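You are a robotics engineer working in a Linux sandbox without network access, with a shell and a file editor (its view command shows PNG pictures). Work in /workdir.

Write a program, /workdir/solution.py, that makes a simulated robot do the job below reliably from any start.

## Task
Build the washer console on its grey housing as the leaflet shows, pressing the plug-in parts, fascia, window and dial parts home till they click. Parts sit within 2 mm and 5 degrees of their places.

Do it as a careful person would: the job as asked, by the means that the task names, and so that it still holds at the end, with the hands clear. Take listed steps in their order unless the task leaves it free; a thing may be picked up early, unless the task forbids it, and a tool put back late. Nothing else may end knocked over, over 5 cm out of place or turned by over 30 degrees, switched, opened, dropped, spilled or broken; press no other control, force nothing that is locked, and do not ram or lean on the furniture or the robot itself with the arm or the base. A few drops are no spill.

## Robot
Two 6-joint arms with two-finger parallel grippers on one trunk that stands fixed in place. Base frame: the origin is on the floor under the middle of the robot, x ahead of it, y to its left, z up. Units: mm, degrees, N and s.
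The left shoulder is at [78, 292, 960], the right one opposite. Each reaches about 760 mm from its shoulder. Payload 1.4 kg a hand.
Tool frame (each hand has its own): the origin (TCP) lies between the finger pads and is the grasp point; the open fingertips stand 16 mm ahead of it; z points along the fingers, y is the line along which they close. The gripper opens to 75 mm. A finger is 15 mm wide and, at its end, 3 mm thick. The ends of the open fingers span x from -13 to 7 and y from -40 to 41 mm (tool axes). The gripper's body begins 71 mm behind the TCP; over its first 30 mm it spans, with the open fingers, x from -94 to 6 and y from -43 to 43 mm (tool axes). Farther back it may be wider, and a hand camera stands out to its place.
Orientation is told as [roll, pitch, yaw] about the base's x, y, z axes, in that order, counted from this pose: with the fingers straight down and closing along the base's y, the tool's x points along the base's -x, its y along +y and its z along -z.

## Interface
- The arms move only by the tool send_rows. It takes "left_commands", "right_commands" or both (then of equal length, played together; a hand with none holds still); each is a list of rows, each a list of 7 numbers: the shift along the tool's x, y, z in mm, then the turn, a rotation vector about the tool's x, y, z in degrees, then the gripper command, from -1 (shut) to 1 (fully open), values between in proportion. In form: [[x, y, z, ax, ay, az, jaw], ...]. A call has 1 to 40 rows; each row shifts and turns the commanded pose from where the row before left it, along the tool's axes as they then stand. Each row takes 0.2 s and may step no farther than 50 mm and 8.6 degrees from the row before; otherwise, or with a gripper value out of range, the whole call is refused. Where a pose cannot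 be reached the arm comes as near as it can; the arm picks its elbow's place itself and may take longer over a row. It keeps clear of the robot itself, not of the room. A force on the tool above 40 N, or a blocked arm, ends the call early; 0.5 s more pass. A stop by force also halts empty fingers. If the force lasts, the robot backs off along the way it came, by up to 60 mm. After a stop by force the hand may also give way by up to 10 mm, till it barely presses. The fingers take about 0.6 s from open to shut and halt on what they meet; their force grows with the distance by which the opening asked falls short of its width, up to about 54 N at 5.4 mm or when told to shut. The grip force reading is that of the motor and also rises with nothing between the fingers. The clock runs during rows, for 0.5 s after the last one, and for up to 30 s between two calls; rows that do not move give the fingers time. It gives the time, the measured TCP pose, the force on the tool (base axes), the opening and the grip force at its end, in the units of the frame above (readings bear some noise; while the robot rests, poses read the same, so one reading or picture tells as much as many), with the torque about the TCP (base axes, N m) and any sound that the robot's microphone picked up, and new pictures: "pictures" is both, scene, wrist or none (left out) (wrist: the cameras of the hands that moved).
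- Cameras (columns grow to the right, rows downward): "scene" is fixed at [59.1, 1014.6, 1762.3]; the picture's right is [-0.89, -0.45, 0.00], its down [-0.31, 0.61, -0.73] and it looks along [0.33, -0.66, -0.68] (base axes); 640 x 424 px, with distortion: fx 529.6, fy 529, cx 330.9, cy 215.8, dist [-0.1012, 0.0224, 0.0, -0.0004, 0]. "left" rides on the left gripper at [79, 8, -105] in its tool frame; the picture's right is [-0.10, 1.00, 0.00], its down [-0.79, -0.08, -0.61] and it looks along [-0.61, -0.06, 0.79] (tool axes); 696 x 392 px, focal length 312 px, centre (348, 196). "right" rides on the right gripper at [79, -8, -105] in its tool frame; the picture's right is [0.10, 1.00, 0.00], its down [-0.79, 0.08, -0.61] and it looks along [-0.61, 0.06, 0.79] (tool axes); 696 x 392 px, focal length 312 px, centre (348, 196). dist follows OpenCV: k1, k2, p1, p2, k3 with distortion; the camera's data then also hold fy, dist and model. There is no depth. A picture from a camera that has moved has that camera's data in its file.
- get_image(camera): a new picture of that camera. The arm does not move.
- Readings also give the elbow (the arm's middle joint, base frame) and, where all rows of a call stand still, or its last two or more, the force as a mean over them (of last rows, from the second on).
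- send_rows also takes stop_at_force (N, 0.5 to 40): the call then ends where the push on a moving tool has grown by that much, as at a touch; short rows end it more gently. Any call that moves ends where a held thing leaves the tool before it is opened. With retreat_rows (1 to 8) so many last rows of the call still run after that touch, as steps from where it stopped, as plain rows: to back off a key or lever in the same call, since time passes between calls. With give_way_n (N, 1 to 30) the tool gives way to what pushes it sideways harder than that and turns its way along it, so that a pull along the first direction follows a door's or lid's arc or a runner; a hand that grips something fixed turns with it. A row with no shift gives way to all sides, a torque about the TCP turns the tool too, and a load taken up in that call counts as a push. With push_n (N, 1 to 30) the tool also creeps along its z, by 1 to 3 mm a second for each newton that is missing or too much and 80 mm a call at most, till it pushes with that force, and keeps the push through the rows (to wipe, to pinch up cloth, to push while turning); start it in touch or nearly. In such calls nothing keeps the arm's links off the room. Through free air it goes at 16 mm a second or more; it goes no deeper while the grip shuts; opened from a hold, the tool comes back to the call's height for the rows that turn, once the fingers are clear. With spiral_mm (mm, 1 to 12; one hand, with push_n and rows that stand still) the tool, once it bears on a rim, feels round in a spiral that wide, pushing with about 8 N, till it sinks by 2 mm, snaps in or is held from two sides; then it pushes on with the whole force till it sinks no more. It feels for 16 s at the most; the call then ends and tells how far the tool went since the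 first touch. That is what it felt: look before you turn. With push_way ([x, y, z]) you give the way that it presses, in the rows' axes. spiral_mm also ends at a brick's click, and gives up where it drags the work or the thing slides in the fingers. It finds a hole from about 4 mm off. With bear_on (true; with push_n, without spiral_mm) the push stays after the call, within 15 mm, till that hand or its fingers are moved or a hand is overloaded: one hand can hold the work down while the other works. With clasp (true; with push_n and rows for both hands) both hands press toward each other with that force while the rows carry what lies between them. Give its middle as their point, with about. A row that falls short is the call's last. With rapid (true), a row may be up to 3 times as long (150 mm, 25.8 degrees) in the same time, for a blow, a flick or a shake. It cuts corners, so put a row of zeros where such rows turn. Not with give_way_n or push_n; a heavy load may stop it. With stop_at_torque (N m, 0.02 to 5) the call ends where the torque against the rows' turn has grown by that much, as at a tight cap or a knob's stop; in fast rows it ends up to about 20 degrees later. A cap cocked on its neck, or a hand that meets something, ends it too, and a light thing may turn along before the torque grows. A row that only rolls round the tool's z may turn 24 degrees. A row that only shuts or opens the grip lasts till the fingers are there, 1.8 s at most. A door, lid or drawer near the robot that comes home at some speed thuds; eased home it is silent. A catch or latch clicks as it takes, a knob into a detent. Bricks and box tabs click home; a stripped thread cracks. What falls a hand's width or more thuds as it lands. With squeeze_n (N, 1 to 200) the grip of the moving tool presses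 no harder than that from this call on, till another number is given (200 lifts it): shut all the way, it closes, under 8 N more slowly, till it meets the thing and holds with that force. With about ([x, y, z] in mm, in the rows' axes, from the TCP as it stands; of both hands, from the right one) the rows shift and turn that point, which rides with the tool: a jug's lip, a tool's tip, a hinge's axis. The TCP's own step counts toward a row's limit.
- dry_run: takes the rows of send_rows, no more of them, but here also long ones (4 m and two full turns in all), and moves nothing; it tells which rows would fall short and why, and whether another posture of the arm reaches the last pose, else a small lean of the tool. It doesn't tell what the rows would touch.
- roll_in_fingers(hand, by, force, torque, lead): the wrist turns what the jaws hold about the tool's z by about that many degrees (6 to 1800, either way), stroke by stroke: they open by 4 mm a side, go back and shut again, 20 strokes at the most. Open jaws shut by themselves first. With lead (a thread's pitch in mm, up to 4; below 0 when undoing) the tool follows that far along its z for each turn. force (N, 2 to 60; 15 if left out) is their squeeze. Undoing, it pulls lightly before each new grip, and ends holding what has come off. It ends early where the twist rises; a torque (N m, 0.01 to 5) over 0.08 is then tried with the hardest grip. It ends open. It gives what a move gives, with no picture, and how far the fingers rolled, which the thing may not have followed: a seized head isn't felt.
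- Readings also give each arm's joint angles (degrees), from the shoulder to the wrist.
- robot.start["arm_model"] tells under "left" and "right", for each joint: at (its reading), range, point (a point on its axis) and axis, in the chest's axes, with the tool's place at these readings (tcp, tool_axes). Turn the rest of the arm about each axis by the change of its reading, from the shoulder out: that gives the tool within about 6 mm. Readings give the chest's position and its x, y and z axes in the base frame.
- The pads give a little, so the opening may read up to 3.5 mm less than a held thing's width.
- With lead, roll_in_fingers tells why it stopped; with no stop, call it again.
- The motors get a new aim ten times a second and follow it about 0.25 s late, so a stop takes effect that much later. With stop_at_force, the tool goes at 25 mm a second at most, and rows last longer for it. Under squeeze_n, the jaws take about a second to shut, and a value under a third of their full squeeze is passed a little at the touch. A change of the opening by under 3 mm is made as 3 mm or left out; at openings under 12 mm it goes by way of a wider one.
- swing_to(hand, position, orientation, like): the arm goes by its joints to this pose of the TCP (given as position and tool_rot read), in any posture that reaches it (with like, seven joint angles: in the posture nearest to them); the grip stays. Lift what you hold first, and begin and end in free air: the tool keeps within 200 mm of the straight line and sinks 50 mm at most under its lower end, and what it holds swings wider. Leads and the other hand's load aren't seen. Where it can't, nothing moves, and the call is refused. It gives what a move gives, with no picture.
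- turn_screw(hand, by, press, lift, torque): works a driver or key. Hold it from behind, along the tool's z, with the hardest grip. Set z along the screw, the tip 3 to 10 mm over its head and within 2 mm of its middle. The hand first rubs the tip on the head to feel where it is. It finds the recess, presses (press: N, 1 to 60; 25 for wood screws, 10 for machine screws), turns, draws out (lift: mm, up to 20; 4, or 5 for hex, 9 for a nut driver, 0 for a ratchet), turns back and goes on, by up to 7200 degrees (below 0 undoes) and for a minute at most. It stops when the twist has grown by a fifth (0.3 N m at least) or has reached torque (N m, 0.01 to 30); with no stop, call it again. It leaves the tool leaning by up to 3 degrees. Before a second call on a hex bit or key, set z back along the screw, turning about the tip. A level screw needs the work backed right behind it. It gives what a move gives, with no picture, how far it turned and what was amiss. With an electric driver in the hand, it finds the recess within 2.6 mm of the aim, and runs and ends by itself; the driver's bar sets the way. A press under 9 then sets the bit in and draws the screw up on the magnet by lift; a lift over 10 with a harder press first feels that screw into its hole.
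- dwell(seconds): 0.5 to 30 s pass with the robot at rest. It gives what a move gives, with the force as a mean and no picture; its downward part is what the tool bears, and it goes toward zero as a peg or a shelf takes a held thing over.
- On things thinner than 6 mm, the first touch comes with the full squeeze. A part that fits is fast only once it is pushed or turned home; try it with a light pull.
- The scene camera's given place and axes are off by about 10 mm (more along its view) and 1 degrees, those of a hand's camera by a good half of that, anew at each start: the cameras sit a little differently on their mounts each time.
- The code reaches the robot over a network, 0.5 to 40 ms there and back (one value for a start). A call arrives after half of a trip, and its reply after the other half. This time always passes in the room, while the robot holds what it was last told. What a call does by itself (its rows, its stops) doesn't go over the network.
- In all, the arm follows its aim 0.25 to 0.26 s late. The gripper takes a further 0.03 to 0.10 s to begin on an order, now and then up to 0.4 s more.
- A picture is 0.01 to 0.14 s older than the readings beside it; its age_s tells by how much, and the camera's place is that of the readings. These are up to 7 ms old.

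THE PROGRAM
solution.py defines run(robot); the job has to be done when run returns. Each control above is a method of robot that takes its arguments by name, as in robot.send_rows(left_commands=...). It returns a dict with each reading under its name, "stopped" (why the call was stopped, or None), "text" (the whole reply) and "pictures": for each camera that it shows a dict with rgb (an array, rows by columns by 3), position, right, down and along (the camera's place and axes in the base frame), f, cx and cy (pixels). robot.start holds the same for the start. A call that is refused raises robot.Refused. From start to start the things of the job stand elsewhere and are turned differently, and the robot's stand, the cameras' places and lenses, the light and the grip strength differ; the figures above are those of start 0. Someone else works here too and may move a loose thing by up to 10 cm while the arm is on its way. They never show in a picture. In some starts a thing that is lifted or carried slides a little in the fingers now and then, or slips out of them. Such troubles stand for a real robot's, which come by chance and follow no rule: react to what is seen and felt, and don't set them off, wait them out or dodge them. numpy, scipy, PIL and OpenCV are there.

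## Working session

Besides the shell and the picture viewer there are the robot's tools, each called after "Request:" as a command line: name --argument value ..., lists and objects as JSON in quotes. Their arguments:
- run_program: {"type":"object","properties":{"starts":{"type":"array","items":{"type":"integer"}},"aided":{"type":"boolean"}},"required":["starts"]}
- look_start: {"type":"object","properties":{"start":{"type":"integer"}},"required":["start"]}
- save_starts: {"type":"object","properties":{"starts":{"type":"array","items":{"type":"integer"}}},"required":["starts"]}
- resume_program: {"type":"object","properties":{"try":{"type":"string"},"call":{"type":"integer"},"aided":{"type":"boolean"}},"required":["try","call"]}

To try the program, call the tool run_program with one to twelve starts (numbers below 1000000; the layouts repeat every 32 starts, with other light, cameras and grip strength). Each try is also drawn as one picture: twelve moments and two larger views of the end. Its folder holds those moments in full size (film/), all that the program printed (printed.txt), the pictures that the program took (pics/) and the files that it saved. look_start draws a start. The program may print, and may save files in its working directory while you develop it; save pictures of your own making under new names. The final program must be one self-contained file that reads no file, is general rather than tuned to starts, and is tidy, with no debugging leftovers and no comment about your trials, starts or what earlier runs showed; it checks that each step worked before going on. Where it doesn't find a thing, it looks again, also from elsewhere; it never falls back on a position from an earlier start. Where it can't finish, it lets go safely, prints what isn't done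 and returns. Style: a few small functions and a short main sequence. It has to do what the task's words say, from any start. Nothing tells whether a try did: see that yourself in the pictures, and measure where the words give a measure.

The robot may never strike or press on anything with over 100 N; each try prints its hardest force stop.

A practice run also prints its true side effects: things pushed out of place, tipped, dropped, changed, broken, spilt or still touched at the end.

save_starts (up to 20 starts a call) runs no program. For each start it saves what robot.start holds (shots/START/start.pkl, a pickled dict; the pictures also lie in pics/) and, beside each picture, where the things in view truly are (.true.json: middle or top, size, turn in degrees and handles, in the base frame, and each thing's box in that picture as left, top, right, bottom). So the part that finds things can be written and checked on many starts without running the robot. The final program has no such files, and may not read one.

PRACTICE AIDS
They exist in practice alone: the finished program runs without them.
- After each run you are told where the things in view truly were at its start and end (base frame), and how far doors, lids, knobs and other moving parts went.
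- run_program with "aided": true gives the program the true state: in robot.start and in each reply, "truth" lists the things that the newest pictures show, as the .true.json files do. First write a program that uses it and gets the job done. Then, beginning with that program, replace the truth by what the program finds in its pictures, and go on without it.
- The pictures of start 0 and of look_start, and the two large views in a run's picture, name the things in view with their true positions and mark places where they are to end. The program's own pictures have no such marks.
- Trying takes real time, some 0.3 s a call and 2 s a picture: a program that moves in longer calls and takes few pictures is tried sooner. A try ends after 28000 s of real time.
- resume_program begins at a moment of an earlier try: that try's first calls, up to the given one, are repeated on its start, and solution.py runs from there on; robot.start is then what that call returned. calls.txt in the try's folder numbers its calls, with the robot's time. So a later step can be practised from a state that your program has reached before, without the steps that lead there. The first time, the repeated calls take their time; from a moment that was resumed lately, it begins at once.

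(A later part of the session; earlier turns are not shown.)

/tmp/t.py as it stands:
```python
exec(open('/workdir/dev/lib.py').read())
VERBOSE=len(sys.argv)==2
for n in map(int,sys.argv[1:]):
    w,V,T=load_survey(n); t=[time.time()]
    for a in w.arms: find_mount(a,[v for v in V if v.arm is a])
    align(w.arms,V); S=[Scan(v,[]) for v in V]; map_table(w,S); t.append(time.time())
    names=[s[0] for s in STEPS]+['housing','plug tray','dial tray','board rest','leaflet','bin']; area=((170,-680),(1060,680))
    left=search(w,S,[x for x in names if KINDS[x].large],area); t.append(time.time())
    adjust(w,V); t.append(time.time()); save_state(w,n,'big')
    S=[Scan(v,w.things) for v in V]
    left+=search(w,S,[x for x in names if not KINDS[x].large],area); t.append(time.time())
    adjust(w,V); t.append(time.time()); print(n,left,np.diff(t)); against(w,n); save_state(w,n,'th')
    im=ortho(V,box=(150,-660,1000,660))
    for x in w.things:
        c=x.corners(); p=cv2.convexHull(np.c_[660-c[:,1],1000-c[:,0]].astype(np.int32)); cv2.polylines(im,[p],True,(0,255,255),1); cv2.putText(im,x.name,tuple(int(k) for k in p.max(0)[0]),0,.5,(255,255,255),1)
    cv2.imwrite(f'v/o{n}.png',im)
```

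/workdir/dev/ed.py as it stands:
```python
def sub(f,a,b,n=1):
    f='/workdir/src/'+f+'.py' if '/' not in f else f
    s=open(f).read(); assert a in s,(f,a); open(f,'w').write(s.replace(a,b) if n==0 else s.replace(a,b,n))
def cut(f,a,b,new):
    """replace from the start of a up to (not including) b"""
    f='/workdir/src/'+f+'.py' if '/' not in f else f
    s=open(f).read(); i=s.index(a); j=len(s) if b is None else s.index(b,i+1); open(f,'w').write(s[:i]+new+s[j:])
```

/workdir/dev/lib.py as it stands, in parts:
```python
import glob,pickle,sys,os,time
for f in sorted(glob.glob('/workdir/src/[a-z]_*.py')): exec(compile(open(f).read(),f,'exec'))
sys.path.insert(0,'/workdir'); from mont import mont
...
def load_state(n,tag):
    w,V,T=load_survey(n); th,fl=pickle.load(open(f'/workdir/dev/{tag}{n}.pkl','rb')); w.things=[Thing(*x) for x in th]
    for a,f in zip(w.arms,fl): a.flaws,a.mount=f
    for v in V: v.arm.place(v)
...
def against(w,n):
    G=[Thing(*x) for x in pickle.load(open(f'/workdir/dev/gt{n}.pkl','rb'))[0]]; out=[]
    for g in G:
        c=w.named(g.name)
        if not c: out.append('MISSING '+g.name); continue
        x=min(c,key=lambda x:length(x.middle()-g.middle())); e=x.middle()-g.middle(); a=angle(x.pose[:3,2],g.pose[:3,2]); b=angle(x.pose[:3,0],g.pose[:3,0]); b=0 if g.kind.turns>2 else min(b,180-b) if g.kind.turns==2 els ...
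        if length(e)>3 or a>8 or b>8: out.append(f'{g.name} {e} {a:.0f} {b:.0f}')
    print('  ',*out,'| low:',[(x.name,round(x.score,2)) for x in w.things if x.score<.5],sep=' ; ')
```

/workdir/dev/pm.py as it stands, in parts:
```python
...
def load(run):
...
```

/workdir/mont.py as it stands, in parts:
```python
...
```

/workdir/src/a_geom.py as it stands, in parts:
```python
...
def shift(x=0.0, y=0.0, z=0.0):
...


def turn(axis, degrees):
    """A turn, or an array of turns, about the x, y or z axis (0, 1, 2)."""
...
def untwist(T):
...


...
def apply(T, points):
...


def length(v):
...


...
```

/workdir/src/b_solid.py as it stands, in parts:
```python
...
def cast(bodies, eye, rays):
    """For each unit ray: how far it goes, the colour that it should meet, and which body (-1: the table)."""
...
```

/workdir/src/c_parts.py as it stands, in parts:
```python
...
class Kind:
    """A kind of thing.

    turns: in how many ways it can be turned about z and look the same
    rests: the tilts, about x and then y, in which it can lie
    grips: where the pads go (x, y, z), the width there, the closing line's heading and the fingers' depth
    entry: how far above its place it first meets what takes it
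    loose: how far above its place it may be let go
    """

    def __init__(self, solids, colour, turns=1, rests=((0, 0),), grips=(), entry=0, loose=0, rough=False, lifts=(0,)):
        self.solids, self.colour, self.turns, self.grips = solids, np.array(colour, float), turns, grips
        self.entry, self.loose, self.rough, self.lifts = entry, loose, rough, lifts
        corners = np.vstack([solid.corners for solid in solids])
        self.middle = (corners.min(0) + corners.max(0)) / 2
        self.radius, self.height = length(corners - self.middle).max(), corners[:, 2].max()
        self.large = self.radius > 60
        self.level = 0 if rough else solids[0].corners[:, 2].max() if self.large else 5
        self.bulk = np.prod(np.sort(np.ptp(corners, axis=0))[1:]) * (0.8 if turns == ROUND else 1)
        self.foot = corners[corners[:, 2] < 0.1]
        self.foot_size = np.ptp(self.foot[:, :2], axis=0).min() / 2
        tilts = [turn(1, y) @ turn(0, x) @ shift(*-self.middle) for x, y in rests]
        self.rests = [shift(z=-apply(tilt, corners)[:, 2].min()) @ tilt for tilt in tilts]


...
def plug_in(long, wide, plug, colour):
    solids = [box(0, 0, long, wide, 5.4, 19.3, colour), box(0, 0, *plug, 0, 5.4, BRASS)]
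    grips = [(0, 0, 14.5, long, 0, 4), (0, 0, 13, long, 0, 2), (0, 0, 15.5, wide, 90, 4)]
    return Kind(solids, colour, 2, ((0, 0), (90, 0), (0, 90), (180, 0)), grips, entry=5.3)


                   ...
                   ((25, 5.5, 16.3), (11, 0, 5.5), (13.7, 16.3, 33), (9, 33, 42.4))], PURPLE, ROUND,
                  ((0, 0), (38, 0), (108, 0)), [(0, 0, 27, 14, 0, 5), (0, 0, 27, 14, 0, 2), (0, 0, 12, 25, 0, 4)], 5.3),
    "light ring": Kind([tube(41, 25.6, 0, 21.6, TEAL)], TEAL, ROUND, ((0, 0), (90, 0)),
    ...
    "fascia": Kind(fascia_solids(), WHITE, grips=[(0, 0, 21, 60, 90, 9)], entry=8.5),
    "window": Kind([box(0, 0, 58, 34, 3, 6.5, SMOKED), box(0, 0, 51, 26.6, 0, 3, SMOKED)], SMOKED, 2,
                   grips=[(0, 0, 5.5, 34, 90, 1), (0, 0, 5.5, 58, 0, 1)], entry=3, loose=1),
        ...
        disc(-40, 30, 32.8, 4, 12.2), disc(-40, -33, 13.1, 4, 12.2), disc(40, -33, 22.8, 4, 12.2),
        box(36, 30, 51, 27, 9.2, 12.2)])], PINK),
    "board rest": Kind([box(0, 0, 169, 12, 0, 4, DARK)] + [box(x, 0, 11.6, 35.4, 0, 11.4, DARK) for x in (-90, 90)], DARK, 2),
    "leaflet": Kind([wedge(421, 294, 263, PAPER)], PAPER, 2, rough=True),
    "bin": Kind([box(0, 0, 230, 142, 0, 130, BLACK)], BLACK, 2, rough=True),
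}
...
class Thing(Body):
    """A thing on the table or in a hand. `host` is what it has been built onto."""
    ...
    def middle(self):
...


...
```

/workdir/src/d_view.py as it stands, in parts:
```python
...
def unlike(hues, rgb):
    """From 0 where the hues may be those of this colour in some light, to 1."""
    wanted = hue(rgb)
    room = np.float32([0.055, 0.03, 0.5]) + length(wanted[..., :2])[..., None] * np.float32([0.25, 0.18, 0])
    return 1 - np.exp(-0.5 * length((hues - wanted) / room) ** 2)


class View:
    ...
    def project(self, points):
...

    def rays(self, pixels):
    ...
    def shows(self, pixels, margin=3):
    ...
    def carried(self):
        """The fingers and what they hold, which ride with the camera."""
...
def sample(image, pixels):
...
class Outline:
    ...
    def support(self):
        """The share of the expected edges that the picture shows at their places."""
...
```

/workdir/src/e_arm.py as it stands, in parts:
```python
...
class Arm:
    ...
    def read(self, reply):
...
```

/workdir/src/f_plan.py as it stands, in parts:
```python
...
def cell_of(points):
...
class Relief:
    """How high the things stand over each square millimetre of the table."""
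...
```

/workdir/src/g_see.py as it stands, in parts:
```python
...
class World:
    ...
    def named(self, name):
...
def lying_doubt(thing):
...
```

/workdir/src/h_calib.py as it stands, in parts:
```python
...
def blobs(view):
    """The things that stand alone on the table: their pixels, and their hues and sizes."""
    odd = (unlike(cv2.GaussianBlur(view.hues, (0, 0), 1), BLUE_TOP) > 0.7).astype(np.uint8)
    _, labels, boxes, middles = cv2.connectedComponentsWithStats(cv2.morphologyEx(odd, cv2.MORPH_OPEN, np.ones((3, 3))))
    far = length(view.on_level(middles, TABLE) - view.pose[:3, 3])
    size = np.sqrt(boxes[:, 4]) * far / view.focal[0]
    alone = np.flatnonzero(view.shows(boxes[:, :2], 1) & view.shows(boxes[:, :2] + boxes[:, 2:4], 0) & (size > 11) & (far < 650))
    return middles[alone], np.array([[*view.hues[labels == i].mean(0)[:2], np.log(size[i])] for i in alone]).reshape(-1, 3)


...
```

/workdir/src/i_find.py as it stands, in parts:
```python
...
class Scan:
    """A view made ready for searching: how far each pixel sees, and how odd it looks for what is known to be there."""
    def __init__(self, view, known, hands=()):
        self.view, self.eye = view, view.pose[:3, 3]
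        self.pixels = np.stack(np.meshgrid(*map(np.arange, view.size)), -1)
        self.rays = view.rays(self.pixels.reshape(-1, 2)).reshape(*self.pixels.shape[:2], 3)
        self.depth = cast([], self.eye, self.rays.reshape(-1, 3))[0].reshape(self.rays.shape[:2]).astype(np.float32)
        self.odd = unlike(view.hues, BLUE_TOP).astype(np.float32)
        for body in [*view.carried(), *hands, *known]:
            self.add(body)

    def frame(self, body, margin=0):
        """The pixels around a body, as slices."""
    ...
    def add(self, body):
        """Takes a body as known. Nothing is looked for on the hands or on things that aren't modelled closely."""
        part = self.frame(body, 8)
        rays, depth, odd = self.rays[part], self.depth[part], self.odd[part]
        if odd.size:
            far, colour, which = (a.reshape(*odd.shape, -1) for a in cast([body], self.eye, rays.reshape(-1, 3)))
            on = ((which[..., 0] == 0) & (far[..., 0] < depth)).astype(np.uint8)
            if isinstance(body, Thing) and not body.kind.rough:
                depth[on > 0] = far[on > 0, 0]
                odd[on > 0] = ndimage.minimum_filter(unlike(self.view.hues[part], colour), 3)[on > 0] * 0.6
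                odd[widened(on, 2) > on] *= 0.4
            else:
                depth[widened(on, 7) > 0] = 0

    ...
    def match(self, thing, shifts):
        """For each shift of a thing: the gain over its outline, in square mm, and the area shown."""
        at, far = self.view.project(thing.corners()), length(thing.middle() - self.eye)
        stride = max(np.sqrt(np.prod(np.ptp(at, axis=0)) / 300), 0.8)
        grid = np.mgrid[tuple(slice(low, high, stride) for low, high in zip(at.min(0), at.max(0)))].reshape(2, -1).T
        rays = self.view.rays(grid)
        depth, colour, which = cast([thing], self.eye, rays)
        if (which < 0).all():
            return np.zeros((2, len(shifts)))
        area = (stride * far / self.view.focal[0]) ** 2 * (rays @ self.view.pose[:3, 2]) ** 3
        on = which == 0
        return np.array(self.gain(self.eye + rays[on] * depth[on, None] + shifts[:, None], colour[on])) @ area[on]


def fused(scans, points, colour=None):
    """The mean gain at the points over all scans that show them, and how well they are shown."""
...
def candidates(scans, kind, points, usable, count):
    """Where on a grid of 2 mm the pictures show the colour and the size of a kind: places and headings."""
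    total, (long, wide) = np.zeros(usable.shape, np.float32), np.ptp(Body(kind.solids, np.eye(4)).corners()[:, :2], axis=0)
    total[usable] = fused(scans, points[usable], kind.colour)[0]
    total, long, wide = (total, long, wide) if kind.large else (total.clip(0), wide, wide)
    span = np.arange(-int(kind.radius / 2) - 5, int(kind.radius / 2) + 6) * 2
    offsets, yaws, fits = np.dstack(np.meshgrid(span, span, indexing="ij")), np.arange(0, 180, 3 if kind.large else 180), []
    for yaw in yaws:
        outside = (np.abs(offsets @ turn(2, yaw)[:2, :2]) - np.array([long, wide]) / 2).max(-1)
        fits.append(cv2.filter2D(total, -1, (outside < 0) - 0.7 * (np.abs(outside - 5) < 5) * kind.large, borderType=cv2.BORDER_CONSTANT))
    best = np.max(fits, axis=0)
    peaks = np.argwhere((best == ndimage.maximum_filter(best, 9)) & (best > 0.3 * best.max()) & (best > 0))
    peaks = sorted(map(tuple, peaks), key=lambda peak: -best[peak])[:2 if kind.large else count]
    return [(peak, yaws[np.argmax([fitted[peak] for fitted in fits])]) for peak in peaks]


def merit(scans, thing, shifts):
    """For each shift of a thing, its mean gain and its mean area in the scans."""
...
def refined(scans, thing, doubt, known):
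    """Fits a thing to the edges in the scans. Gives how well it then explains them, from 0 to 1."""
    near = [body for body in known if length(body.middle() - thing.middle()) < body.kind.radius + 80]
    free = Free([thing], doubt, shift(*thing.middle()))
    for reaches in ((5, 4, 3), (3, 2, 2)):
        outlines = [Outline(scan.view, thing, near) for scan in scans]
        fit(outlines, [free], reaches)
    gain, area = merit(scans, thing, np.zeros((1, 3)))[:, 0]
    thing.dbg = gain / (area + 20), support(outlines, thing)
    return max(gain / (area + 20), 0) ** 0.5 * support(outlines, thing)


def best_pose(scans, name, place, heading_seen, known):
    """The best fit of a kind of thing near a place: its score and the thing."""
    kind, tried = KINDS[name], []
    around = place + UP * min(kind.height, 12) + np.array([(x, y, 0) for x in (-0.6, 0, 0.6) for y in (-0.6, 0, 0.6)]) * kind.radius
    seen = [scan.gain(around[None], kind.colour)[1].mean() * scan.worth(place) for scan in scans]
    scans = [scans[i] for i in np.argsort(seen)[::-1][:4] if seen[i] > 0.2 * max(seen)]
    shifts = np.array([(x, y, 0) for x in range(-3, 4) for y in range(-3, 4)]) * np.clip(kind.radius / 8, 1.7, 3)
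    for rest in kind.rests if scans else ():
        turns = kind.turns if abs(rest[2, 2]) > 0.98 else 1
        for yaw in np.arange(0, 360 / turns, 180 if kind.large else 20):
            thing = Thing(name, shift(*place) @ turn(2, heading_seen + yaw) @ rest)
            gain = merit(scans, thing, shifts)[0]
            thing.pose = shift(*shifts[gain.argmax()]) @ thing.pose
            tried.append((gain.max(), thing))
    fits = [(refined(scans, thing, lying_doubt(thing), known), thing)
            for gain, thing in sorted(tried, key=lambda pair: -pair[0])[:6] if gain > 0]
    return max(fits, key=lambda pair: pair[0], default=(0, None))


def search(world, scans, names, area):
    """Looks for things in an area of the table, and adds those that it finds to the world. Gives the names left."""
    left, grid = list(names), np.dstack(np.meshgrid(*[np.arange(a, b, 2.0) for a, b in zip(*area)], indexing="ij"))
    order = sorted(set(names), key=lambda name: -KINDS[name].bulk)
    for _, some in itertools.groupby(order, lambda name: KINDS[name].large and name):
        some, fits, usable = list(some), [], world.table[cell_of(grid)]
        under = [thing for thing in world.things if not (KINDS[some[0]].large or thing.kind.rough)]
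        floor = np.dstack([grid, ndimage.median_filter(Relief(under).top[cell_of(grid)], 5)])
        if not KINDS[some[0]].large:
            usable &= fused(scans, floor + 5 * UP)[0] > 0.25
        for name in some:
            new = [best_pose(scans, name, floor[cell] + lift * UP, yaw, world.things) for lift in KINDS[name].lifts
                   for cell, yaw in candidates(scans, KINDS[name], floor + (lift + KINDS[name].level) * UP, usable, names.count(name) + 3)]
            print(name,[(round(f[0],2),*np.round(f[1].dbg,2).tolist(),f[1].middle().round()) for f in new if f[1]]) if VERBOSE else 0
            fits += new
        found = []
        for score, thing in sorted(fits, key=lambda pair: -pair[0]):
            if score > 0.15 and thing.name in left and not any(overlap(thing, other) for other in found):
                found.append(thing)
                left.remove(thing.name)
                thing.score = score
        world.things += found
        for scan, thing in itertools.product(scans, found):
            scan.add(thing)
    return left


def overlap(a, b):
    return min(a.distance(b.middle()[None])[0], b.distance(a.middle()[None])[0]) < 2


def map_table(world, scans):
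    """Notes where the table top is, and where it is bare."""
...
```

```bash
cd /workdir && python3 - <<'EOF'
exec(open('/workdir/dev/ed.py').read())
sub('d_view',"return 1 - np.exp(-0.5 * length((hues - wanted) / room) ** 2)","return np.minimum(length((hues - wanted) / room) / 3, 1) ** 2")
sub('h_calib',"BLUE_TOP) > 0.7)","BLUE_TOP) > 0.3)")
sub('dev/lib.py'.join(['/workdir/','']),"round(x.score,2)) for","round(float(x.score),2)) for")
sub('i_find',"[(round(f[0],2),*np.round(f[1].dbg,2).tolist(),f[1].middle().round()) for f in new if f[1]]","*[f'{f[0]:.2f} {np.array(f[1].dbg)} {f[1].middle().round()[:2]} |' for f in new if f[1]]")
EOF
export OMP_NUM_THREADS=1 OPENBLAS_NUM_THREADS=1; python3 /tmp/t.py 8 > /tmp/o1 & python3 /tmp/t.py 0 >/tmp/o2; wait; cat /tmp/o1 /tmp/o2
```

```text
leaflet 0.36 [0.96 0.37] [799. -46.] | 0.05 [0.88 0.05] [ 857. -121.] |
bin 0.05 [0.58 0.06] [743. 561.] | 0.09 [0.6  0.11] [741. 531.] |
dial tray 0.12 [0.8  0.13] [429. 311.] | 0.61 [0.95 0.62] [ 428. -216.] |
fascia 0.39 [0.96 0.4 ] [502.  70.] | 0.09 [0.46 0.13] [395.  51.] |
housing 0.48 [0.92 0.5 ] [396.  52.] |
plug tray 0.57 [0.98 0.58] [423. 313.] |
board 0.14 [0.57 0.19] [319.  47.] | 0.38 [0.68 0.46] [317.  50.] |
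board rest 0.05 [0.15 0.13] [639. 275.] | 0.03 [0.71 0.04] [851. 556.] |
key frame 0.52 [0.91 0.55] [618. 276.] | 0.12 [0.55 0.16] [658. 527.] |
window 0.06 [0.4 0.1] [830. 470.] | 0.03 [0.38 0.06] [816. 481.] | 0.05 [0.36 0.09] [804. 475.] | 0.04 [0.32 0.07] [779. 509.] |
bezel 0.05 [0.47 0.08] [661. 545.] | 0.51 [0.81 0.57] [ 409. -364.] | 0.15 [0.47 0.21] [ 578. -343.] | 0.15 [0.47 0.21] [ 578. -343.] |
light ring 0.45 [0.79 0.51] [245. -99.] |
display 0.07 [0.73 0.09] [692. 564.] | 0.04 [0.72 0.05] [707. 534.] | 0.08 [0.71 0.09] [674. 516.] | 0.56 [0.8  0.62] [385. 459.] |
knob 0.60 [0.9  0.63] [ 574. -341.] | 0.11 [0.37 0.18] [ 409. -364.] | 0.09 [0.58 0.12] [652. 556.] | 0.12 [0.38 0.19] [385. 457.] |
rotor 0.34 [0.79 0.38] [214.  89.] |
cap 0.48 [0.8  0.53] [ 549. -146.] |
relay 0.55 [0.78 0.62] [578. 148.] | 0.56 [0.83 0.61] [335. 242.] | 0.19 [0.4 0.3] [206. -38.] | 0.15 [0.3  0.26] [ 315. -132.] |
capacitor 0.44 [0.77 0.5 ] [207. -36.] | 0.36 [0.62 0.45] [585. 148.] | 0.32 [0.64 0.4 ] [335. 242.] |
red key 0.60 [0.79 0.67] [ 317. -131.] | 0.12 [0.22 0.26] [340. 246.] | 0.13 [0.24 0.27] [584. 143.] |
green key 0.53 [0.77 0.6 ] [190. -89.] |
grey key 0.13 [0.8  0.15] [ 569. -345.] | 0.14 [0.8  0.16] [ 577. -340.] | 0.09 [0.68 0.11] [ 403. -350.] | 0.08 [0.73 0.09] [ 394. -364.] | 0.09 [0.61 0.12] [ 398. -377.] | 0.08 [0.65 0.1 ] [ 422. -358.] |
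blue key 0.20 [0.54 0.27] [ 548. -147.] | 0.56 [0.75 0.65] [240. 274.] |
buzzer 0.09 [0.54 0.13] [ 566. -337.] | 0.20 [0.68 0.24] [383. 458.] | 0.10 [0.59 0.13] [679. 541.] | 0.13 [0.64 0.16] [667. 573.] |
8 ['board rest', 'bin', 'buzzer', 'grey key', 'grey key', 'grey key', 'window'] [ 5.02 29.03  4.85 31.69  6.84]
   ; leaflet [-8.35 -3.88 -0.04] 0 0 ; MISSING bin ; MISSING grey key ; MISSING grey key ; MISSING grey key ; relay [-5.6  -0.77  2.3 ] 90 2 ; MISSING buzzer ; MISSING window ; | low: ; [('leaflet', 0.36), ('fascia', 0.39), ('housing', 0.48), ('board', 0.38), ('cap', 0.48), ('light ring', 0.45), ('capacitor', 0.44), ('rotor', 0.34)]
leaflet 0.29 [0.93 0.3 ] [891. 125.] | 0.06 [0.86 0.06] [940. 192.] |
bin 0.04 [0.69 0.05] [862. 605.] |
dial tray 0.13 [0.79 0.14] [527. 364.] | 0.53 [0.95 0.55] [ 517. -166.] |
fascia 0.39 [0.92 0.41] [637. 109.] | 0.07 [0.47 0.1 ] [518. 100.] |
housing 0.44 [0.92 0.46] [523.  98.] |
plug tray 0.53 [0.97 0.54] [521. 361.] |
board 0.42 [0.66 0.51] [422. 101.] | 0.42 [0.65 0.52] [422. 101.] |
board rest 0.03 [0.13 0.08] [654. 404.] | 0.04 [0.72 0.05] [877. 655.] |
key frame 0.43 [0.87 0.46] [644. 384.] |
window 0.09 [0.38 0.15] [847. 521.] | 0.09 [0.38 0.15] [868. 522.] | 0.07 [0.39 0.11] [900. 524.] | 0.08 [0.39 0.13] [895. 523.] |
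bezel 0.13 [0.48 0.19] [ 727. -191.] | 0.13 [0.48 0.19] [ 727. -191.] | 0.14 [0.47 0.2 ] [ 727. -191.] | 0.06 [0.36 0.1 ] [784. 572.] |
light ring 0.54 [0.85 0.59] [ 461. -299.] |
display 0.04 [0.74 0.05] [820. 618.] | 0.06 [0.61 0.08] [836. 550.] | 0.04 [0.67 0.05] [915. 548.] | 0.04 [0.67 0.05] [901. 555.] |
knob 0.57 [0.9 0.6] [ 722. -190.] | 0.12 [0.64 0.15] [774. 579.] | 0.11 [0.42 0.17] [ 411. -114.] | 0.13 [0.57 0.17] [765. 640.] |
rotor 0.38 [0.77 0.43] [677. -83.] |
cap 0.43 [0.71 0.51] [ 365. -202.] |
relay 0.65 [0.86 0.7 ] [348. 298.] | 0.60 [0.84 0.65] [320. 255.] | 0.30 [0.59 0.39] [582. 515.] |
capacitor 0.62 [0.83 0.67] [583. 516.] | 0.34 [0.63 0.43] [347. 298.] | 0.37 [0.65 0.46] [320. 255.] |
green key 0.59 [0.71 0.7 ] [307. 202.] |
red key 0.12 [0.18 0.28] [316. 260.] | 0.10 [0.18 0.24] [353. 298.] | 0.71 [0.83 0.78] [321.  85.] |
grey key 0.12 [0.82 0.13] [ 715. -188.] | 0.13 [0.74 0.16] [ 728. -192.] | 0.12 [0.6  0.15] [ 410. -119.] | 0.11 [0.68 0.14] [ 435. -114.] | 0.10 [0.64 0.13] [776. 570.] | 0.20 [0.54 0.27] [434. 351.] |
blue key 0.66 [0.86 0.71] [319.  33.] | 0.19 [0.58 0.25] [ 365. -202.] | 0.18 [0.46 0.27] [ 366. -203.] | 0.03 [0.15 0.07] [ 448. -303.] |
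buzzer 0.09 [0.62 0.11] [ 713. -195.] | 0.09 [0.39 0.15] [ 731. -189.] | 0.05 [0.4  0.09] [ 408. -114.] | 0.04 [0.38 0.06] [ 440. -110.] |
0 ['board rest', 'bin', 'buzzer', 'display', 'grey key', 'grey key', 'window', 'bezel'] [ 4.9  28.74  4.65 28.11  5.83]
   ; leaflet [-8.25  1.57  0.01] 0 0 ; MISSING bin ; MISSING bezel ; grey key [135.82 377.07  -7.54] 90 0 ; grey key [-200.88  511.98   -7.63] 91 0 ; grey key [120.58 200.26  -7.57] 90 0 ; MISSING buzzer ; MISSING display ; MISSING window ; | low: ; [('leaflet', 0.29), ('fascia', 0.39), ('housing', 0.44), ('board', 0.42), ('key frame', 0.43), ('cap', 0.43), ('rotor', 0.38), ('grey key', 0.2)]
```

```bash
cd /workdir && python3 - <<'EOF'
exec(open('/workdir/dev/ed.py').read())
sub('c_parts',"box(0, 0, 230, 142, 0, 130, BLACK)], BLACK","box(0, 0, 230, 142, 0, 130, DARK)], BLACK")
sub('c_parts',"SMOKED)], SMOKED, 2","SMOKED)], DARK, 2")
sub('i_find',"self.view, self.eye = view, view.pose[:3, 3]","self.view, self.eye, self.known = view, view.pose[:3, 3], []")
sub('i_find',"        part = self.frame(body, 8)\n","        part = self.frame(body, 8)\n        self.known.append(body)\n")
sub('i_find',"cast([thing], self.eye, rays)\n        if (which < 0).all():","cast([thing] + (self.known if thing.solids[0].clear else []), self.eye, rays)\n        if not (which == 0).any():")
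sub('i_find',"** 0.5 * support(outlines, thing)","** 0.5 * (0.5 if thing.kind.rough else support(outlines, thing))")
cut('i_find',"    for rest in kind.rests if scans","def overlap(",'''    for rest in kind.rests if scans else ():
        yaws = np.arange(0, 360 / (kind.turns if abs(rest[2, 2]) > 0.98 else 1), 180 if kind.large else 20)
        things = [Thing(name, shift(*place) @ turn(2, heading_seen + yaw) @ rest) for yaw in yaws]
        gains = np.array([merit(scans, thing, shifts)[0] for thing in things])
        for number in np.argsort(-gains.max(1))[:3]:
            things[number].pose = shift(*shifts[gains[number].argmax()]) @ things[number].pose
            tried.append((gains[number].max(), things[number]))
    fits = [(refined(scans, thing, lying_doubt(thing), known), thing)
            for gain, thing in tried if gain > max(0, 0.75 * max(gain for gain, _ in tried))]
    return max(fits, key=lambda pair: pair[0], default=(0, None))


def search_once(world, scans, names, area):
    """Adds to the world those of some like-sized things that it finds in an area. Gives the names left."""
    grid = np.dstack(np.meshgrid(*[np.arange(a, b, 2.0) for a, b in zip(*area)], indexing="ij"))
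    large, fits, found, left = KINDS[names[0]].large, [], [], list(names)
    under = Relief([thing for thing in world.things if not (large or thing.kind.rough)])
    floor = np.dstack([grid, ndimage.median_filter(under.top[cell_of(grid)], 5)])
    usable = world.table[cell_of(grid)] & (large or fused(scans, floor + 5 * UP)[0] > 0.2)
    for name in sorted(set(names)):
        kind = KINDS[name]
        new = [best_pose(scans, name, floor[cell] + lift * UP, yaw, world.things) for lift in kind.lifts
               for cell, yaw in candidates(scans, kind, floor + (lift + kind.level) * UP, usable, names.count(name) + 2)]
        print(name,*[f'{f[0]:.2f} {np.array(f[1].dbg)} {f[1].middle().round()[:2]} |' for f in new if f[1]]) if VERBOSE else 0
        fits += new
    for score, thing in sorted(fits, key=lambda pair: -pair[0]):
        if score > 0.24 and thing.name in left and not any(overlap(thing, other) for other in found):
            found.append(thing)
            left.remove(thing.name)
            thing.score = score
    world.things += found
    for scan, thing in itertools.product(scans, found):
        scan.add(thing)
    return left


def search(world, scans, names, area):
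    """Looks for the large things one by one, then for the small ones as long as any turn up. Gives the names left."""
    large = sorted((name for name in names if KINDS[name].large), key=lambda name: -KINDS[name].bulk)
    missing = [name for name in large if search_once(world, scans, [name], area)]
    small, before = [name for name in names if name not in large], []
    while small and small != before:
        before, small = small, search_once(world, scans, small, area)
    return missing + small


''')
EOF
sed -i 's/area=((170,-680),(1060,680))/area=((170,-720),(1060,720))/' /tmp/t.py
export OMP_NUM_THREADS=1 OPENBLAS_NUM_THREADS=1; python3 /tmp/t.py 3 0 5 7 > /tmp/o1 & python3 /tmp/t.py 8 12 18 31 >/tmp/o2; wait; cat /tmp/o1 /tmp/o2
```

```text
3 ['board rest', 'buzzer', 'grey key', 'grey key', 'window'] [ 4.8  28.5   4.8  33.92  7.04]
   ; leaflet [-7.49  8.58 -0.  ] 0 0 ; bin [-5.04  1.26 -0.02] 0 0 ; knob [0.21 0.09 0.09] 180 0 ; grey key [  36.96 -100.92   -0.15] 1 0 ; grey key [ -19.06 -201.67   -0.24] 0 0 ; MISSING buzzer ; MISSING window ; | low: ; [('leaflet', 0.49), ('bin', 0.39), ('fascia', 0.44), ('housing', 0.43), ('board', 0.43), ('red key', 0.5), ('blue key', 0.47), ('green key', 0.41), ('relay', 0.4), ('rotor', 0.34), ('cap', 0.27), ('grey key', 0.45), ('bezel', 0.37)]
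0 ['board rest', 'window'] [ 4.67 26.12  4.63 35.77  6.77]
   ; leaflet [-8.25  1.57  0.01] 0 0 ; bin [  1.94 -16.11  -0.03] 0 3 ; MISSING window ; | low: ; [('leaflet', 0.48), ('bin', 0.44), ('fascia', 0.39), ('housing', 0.44), ('board', 0.42), ('key frame', 0.43), ('cap', 0.43), ('rotor', 0.38), ('bezel', 0.48), ('grey key', 0.5)]
5 ['board rest', 'window'] [ 3.94 28.61  4.24 32.66  6.54]
   ; leaflet [-9.16  9.48  0.06] 0 0 ; bin [-4.94 -4.75  0.02] 0 2 ; knob [-0.09 -0.01  0.05] 180 0 ; grey key [ 61.85 -33.33  -7.88] 90 0 ; MISSING window ; | low: ; [('leaflet', 0.48), ('bin', 0.41), ('fascia', 0.28), ('housing', 0.4), ('plug tray', 0.5), ('board', 0.33), ('key frame', 0.48), ('blue key', 0.46), ('rotor', 0.42), ('cap', 0.35), ('grey key', 0.48), ('bezel', 0.46), ('grey key', 0.28), ('buzzer', 0.39)]
7 ['window'] [ 4.11 28.6   4.56 33.51  7.21]
   ; leaflet [-8.36 -1.51  0.04] 0 0 ; bin [ -4.7  -25.78   0.03] 0 1 ; MISSING window ; | low: ; [('leaflet', 0.49), ('bin', 0.42), ('light ring', 0.48), ('knob', 0.47), ('display', 0.47), ('green key', 0.47), ('grey key', 0.46), ('rotor', 0.39), ('grey key', 0.44), ('bezel', 0.43)]
8 ['board rest', 'grey key', 'window'] [ 4.64 29.32  4.71 32.26  6.78]
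   ; leaflet [-8.35 -3.88 -0.04] 0 0 ; bin [ 5.26 32.49 -0.01] 0 0 ; grey key [37.4  24.   -0.11] 0 0 ; relay [-5.56 -0.75  2.29] 90 2 ; MISSING window ; | low: ; [('leaflet', 0.49), ('bin', 0.4), ('fascia', 0.39), ('housing', 0.48), ('board', 0.38), ('cap', 0.48), ('light ring', 0.45), ('capacitor', 0.44), ('rotor', 0.34), ('grey key', 0.47), ('grey key', 0.46)]
12 ['window'] [ 4.75 26.75  4.27 31.36  6.18]
   ; leaflet [-7.6  -0.48 -0.01] 0 0 ; bin [-9.07 -3.82  0.02] 0 2 ; knob [0.05 0.   0.18] 180 0 ; MISSING window ; | low: ; [('leaflet', 0.48), ('bin', 0.39), ('fascia', 0.47), ('board', 0.48), ('capacitor', 0.49), ('display', 0.48), ('rotor', 0.4), ('grey key', 0.48), ('buzzer', 0.4), ('grey key', 0.45), ('grey key', 0.39)]
18 ['board rest', 'buzzer', 'grey key', 'grey key', 'grey key', 'window'] [ 4.35 29.27  4.65 31.32  6.43]
   ; leaflet [-8.45  7.11  0.05] 0 0 ; bin [ 2.39 18.23  0.01] 0 12 ; MISSING grey key ; MISSING grey key ; MISSING grey key ; relay [ 4.91 -1.48  0.04] 179 0 ; MISSING buzzer ; MISSING window ; | low: ; [('leaflet', 0.48), ('bin', 0.41), ('plug tray', 0.48), ('board', 0.41), ('key frame', 0.45), ('capacitor', 0.48), ('relay', 0.46), ('display', 0.46), ('rotor', 0.33), ('bezel', 0.42)]
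31 ['board rest', 'window'] [ 4.1  28.38  4.35 34.29  7.07]
   ; leaflet [-9.81  2.16  0.05] 0 0 ; bin [-7.68 -1.52  0.  ] 0 2 ; MISSING window ; | low: ; [('leaflet', 0.48), ('bin', 0.41), ('fascia', 0.35), ('plug tray', 0.44), ('board', 0.36), ('relay', 0.46), ('display', 0.42), ('rotor', 0.39), ('grey key', 0.5), ('grey key', 0.38), ('buzzer', 0.47)]
```

```bash
cd /workdir && cat > /tmp/u.py <<'EOF'
exec(open('/workdir/dev/lib.py').read())
VERBOSE=1
n=int(sys.argv[1]); w,V,T=load_state(n,'th'); map_table(w,[Scan(v,[]) for v in V]); names=sys.argv[2].split(',')
w.things=[x for x in w.things if x.name not in names]; S=[Scan(v,w.things) for v in V]
G=[Thing(*x) for x in pickle.load(open(f'/workdir/dev/gt{n}.pkl','rb'))[0]]; print([(g.name,g.middle().round()) for g in G if g.name in names])
area=((170,-720),(1060,720))
grid = np.dstack(np.meshgrid(*[np.arange(a, b, 2.0) for a, b in zip(*area)], indexing="ij"))
floor = np.dstack([grid, ndimage.median_filter(Relief([t for t in w.things if not t.kind.rough]).top[cell_of(grid)], 5)])
ims=[(fused(S,floor+5*UP,c)[0].clip(0,1)*255*w.table[cell_of(grid)]).astype(np.uint8)[::-1,::-1] for c in (None,KINDS[names[0]].colour)]
cv2.imwrite(f'v/u{n}.png',np.hstack(ims))
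print(search(w,S,names,area))
EOF
export OMP_NUM_THREADS=1 OPENBLAS_NUM_THREADS=1; python3 /tmp/u.py 18 'grey key,grey key,grey key,window,buzzer' > /tmp/o1 & python3 /tmp/u.py 3 'grey key,grey key,grey key,window,buzzer' >/tmp/o2; wait; cat /tmp/o1 /tmp/o2; python3 mont.py v/a.png 1 1.2 v/u18.png v/u3.png
```

```text
[('grey key', array([325.,  36., 754.])), ('grey key', array([ 247., -290.,  754.])), ('grey key', array([ 359., -344.,  754.])), ('buzzer', array([364., 212., 748.])), ('window', array([ 492., -420.,  753.]))]
buzzer 0.17 [0.76 0.19] [ 247. -290.] | 0.18 [0.67 0.21] [ 361. -347.] | 0.18 [0.59 0.23] [326.  35.] |
grey key 0.53 [0.77 0.61] [ 247. -290.] | 0.48 [0.75 0.56] [ 359. -344.] | 0.45 [0.7  0.55] [326.  36.] | 0.02 [0.43 0.03] [ 894. -688.] | 0.01 [0.5  0.01] [ 814. -690.] |
window 0.08 [0.33 0.14] [892. 316.] | 0.01 [0.02 0.07] [900. 153.] | 0.01 [0.02 0.08] [901. 153.] |
buzzer 0.07 [0.64 0.08] [905. 313.] | 0.40 [0.56 0.54] [363. 212.] | 0.07 [0.18 0.18] [900. 164.] |
window 0.08 [0.33 0.14] [892. 316.] | 0.01 [0.02 0.07] [900. 153.] | 0.01 [0.02 0.08] [901. 153.] |
window 0.08 [0.33 0.14] [892. 316.] | 0.01 [0.02 0.07] [900. 153.] | 0.01 [0.02 0.08] [901. 153.] |
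['window']
[('grey key', array([ 252., -104.,  754.])), ('grey key', array([ 289., -205.,  754.])), ('grey key', array([308.,  -4., 754.])), ('buzzer', array([619., -97., 748.])), ('window', array([ 451., -448.,  753.]))]
buzzer 0.13 [0.7  0.16] [ 288. -205.] | 0.18 [0.69 0.21] [ 252. -103.] | 0.18 [0.6  0.23] [358.  36.] |
grey key 0.46 [0.76 0.53] [ 289. -206.] | 0.11 [0.15 0.29] [628. -91.] | 0.19 [0.45 0.28] [364.  38.] | 0.40 [0.75 0.47] [ 252. -104.] | 0.46 [0.7  0.55] [308.  -3.] |
window 0.16 [0.12 0.47] [ 451. -448.] | 0.16 [0.12 0.48] [ 451. -448.] |
buzzer 0.18 [0.6  0.23] [358.  36.] | 0.46 [0.59 0.6 ] [620. -96.] | 0.26 [0.58 0.34] [379.  36.] |
window 0.16 [0.12 0.47] [ 451. -448.] | 0.16 [0.12 0.48] [ 451. -448.] |
window 0.16 [0.12 0.47] [ 451. -448.] | 0.16 [0.12 0.48] [ 451. -448.] |
['window']
```

View /workdir/v/a.png

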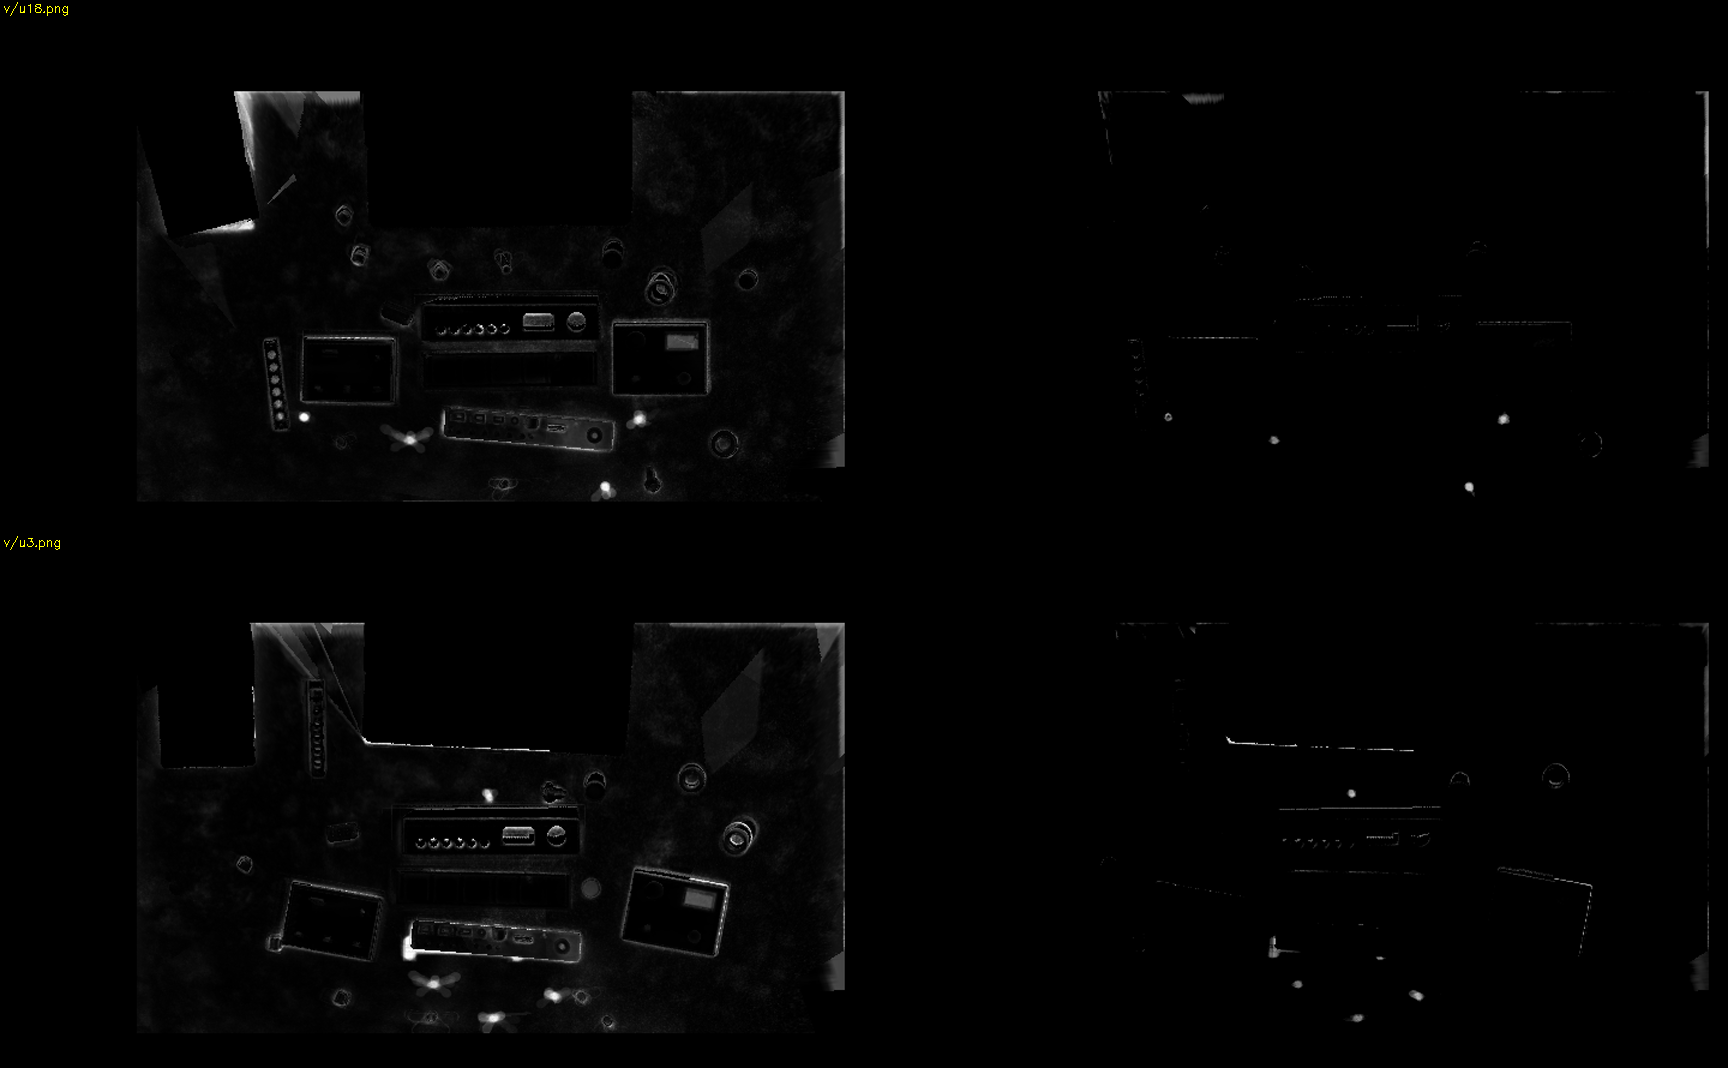

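```bash
cd /workdir && python3 - <<'EOF'
exec(open('/workdir/dev/lib.py').read())
for n in (18,3,12):
    w,V,T=load_state(n,'gt'); x=w.named('window')[0]; tr=w.named('dial tray')[0]; print(untwist(inv(tr.pose)@x.pose))
    for v in V:
        P=apply(x.pose,[(0,0,6),(10,5,6),(27.5,0,6.5),(0,15.3,6.5)]); at=v.project(P)
        if v.shows(at).all() and length(P[0]-v.pose[:3,3])<450:
            d,c,wh=cast([x,tr]+v.carried(),v.pose[:3,3],v.rays(at))
            if (wh==0).all(): print(n,c.astype(int).tolist(),sample(v.rgb,at).astype(int).tolist())
EOF
```

```text
[38.58 31.45  9.1  -0.24  0.24  0.64]
18 [[70, 73, 78], [70, 73, 78], [112, 102, 106], [112, 102, 106]] [[62, 64, 66], [55, 57, 58], [116, 95, 99], [110, 96, 99]]
18 [[70, 73, 78], [70, 73, 78], [112, 102, 106], [112, 102, 106]] [[58, 62, 62], [55, 58, 59], [143, 115, 120], [108, 92, 95]]
[37.54 31.13  9.46 -0.25  0.23 -0.19]
3 [[70, 73, 78], [70, 73, 78], [112, 102, 106], [112, 102, 106]] [[59, 59, 63], [57, 60, 61], [124, 105, 109], [130, 107, 111]]
3 [[70, 73, 78], [70, 73, 78], [112, 102, 106], [112, 102, 106]] [[57, 59, 59], [55, 56, 58], [120, 100, 104], [128, 105, 109]]
3 [[70, 73, 78], [70, 73, 78], [112, 102, 106], [112, 102, 106]] [[59, 62, 62], [55, 59, 59], [122, 101, 106], [114, 94, 99]]
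3 [[70, 73, 78], [70, 73, 78], [112, 102, 106], [112, 102, 106]] [[54, 56, 59], [53, 54, 56], [109, 92, 95], [83, 69, 73]]
3 [[70, 73, 78], [70, 73, 78], [112, 102, 106], [112, 102, 106]] [[57, 59, 61], [53, 55, 56], [121, 97, 102], [111, 92, 94]]
[37.06 31.26  9.36 -0.3  -0.01  0.33]
12 [[70, 73, 78], [70, 73, 78], [112, 102, 106], [112, 102, 106]] [[73, 75, 77], [66, 70, 72], [131, 107, 110], [122, 103, 108]]
12 [[70, 73, 78], [70, 73, 78], [112, 102, 106], [112, 102, 106]] [[109, 113, 110], [102, 105, 103], [145, 124, 124], [144, 117, 121]]
```

```bash
cd /workdir && python3 - <<'EOF'
exec(open('/workdir/dev/ed.py').read())
sub('d_view',"    room = np.float32([0.055, 0.03, 0.5]) + length(wanted[..., :2])[..., None] * np.float32([0.25, 0.18, 0])",
"    vivid = np.minimum(length(wanted[..., :2]), length((wanted - hue(GREY))[..., :2]))\n    room = np.float32([0.055, 0.03, 0.5]) + vivid[..., None] * np.float32([0.28, 0.18, 0])")
sub('i_find',"3)[on > 0] * 0.6","3)[on > 0] * 0.8")
sub('i_find',"points[usable], kind.colour)[0]","points[usable], kind.colour * (1 if kind.large else SIDE_LIGHT ** 0.5))[0]")
sub('i_find',"(outside < 0) - 0.7 * (np.abs(outside - 5) < 5) * kind.large,","(outside < 0) - (np.abs(outside - 5) < 5) * (0.7 if kind.large else 0.3),")
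sub('i_find',"(best > 0.3 * best.max()) & (best > 0)","(best > 0.15 * best.max()) & (best > 1)")
sub('i_find',"names.count(name) + 2)]","names.count(name) + 3)]")
sub('i_find',"tried.append((gains[number].max(), things[number]))","tried.append((gains[number].max(), 1 if rest is kind.rests[0] else 0.85, things[number]))")
sub('i_find',"""    fits = [(refined(scans, thing, lying_doubt(thing), known), thing)
            for gain, thing in tried if gain > max(0, 0.75 * max(gain for gain, _ in tried))]""","""    fits = [(likely * refined(scans, thing, lying_doubt(thing), known), thing)
            for gain, likely, thing in tried if gain > max(0, 0.7 * max(each[0] for each in tried))]""")
sub('c_parts',"((0, 0), (90, 0), (0, 90), (180, 0)), grips","((90, 0), (0, 0), (0, 90), (180, 0)), grips")
sub('c_parts',"((0, 0), (38, 0), (108, 0))","((107, 0), (0, 0), (38, 0))")
sub('c_parts',"rests: the tilts, about x and then y, in which it can lie","rests: the tilts, about x and then y, in which it can lie, the likeliest first")
sub('c_parts',"box(36, 30, 51, 27, 9.2, 12.2)","box(37, 31, 52, 28, 9.2, 12.2)")
EOF
sed -i 's/    S=\[Scan(v,w.things) for v in V\]$/    map_table(w,[Scan(v,[]) for v in V]); S=[Scan(v,w.things) for v in V]/' /tmp/t.py
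sed -i "s/if length(e)>3 or a>8 or b>8:/if length(e)>3+30*g.kind.rough or a>8 or b>8:/; s/x.score<.5/x.score<.38/" dev/lib.py
export OMP_NUM_THREADS=1 OPENBLAS_NUM_THREADS=1; python3 /tmp/t.py 3 0 5 7 > /tmp/o1 & python3 /tmp/t.py 8 12 18 31 >/tmp/o2; wait; cat /tmp/o1 /tmp/o2
```

```text
3 ['display', 'window'] [ 4.71 30.21  4.87 46.93  6.89]
   ; bin [ 3.29 24.45  0.02] 0 18 ; MISSING display ; MISSING window ; | low: ; [('bin', 0.33), ('board rest', 0.26), ('rotor', 0.35), ('cap', 0.29), ('bezel', 0.36)]
0 ['board rest', 'window'] [ 4.66 26.91  4.54 33.04  6.83]
   ; MISSING window ; | low: ; []
5 ['board rest', 'window'] [ 4.28 27.54  4.66 35.5   6.54]
   ; bin [ 6.61 26.66  0.  ] 0 15 ; MISSING window ; | low: ; [('fascia', 0.26), ('board', 0.33), ('buzzer', 0.38), ('cap', 0.36)]
7 ['display', 'window'] [ 4.84 30.1   4.67 38.47  6.79]
   ; bin [12.15  8.75  0.03] 0 12 ; MISSING display ; MISSING window ; | low: ; [('bin', 0.38)]
8 ['board rest', 'window'] [ 4.79 29.87  4.74 32.44  6.47]
   ; MISSING window ; | low: ; [('bin', 0.34), ('board', 0.37), ('rotor', 0.34)]
12 ['display', 'window'] [ 4.42 26.29  4.11 35.31  5.57]
   ; bin [-3.43 23.18  0.01] 0 18 ; MISSING display ; MISSING window ; | low: ; [('bin', 0.36)]
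18 ['board rest', 'display', 'window', 'bezel'] [ 4.22 30.19  4.02 52.54  6.01]
   ; bin [ 1.87 23.58  0.01] 0 15 ; MISSING bezel ; MISSING display ; MISSING window ; | low: ; [('bin', 0.36), ('rotor', 0.35), ('buzzer', 0.31)]
31 ['board rest', 'window'] [ 4.62 30.83  4.82 37.05  7.53]
   ; MISSING window ; | low: ; [('bin', 0.37), ('fascia', 0.37), ('board', 0.35), ('grey key', 0.38), ('display', 0.33)]
```

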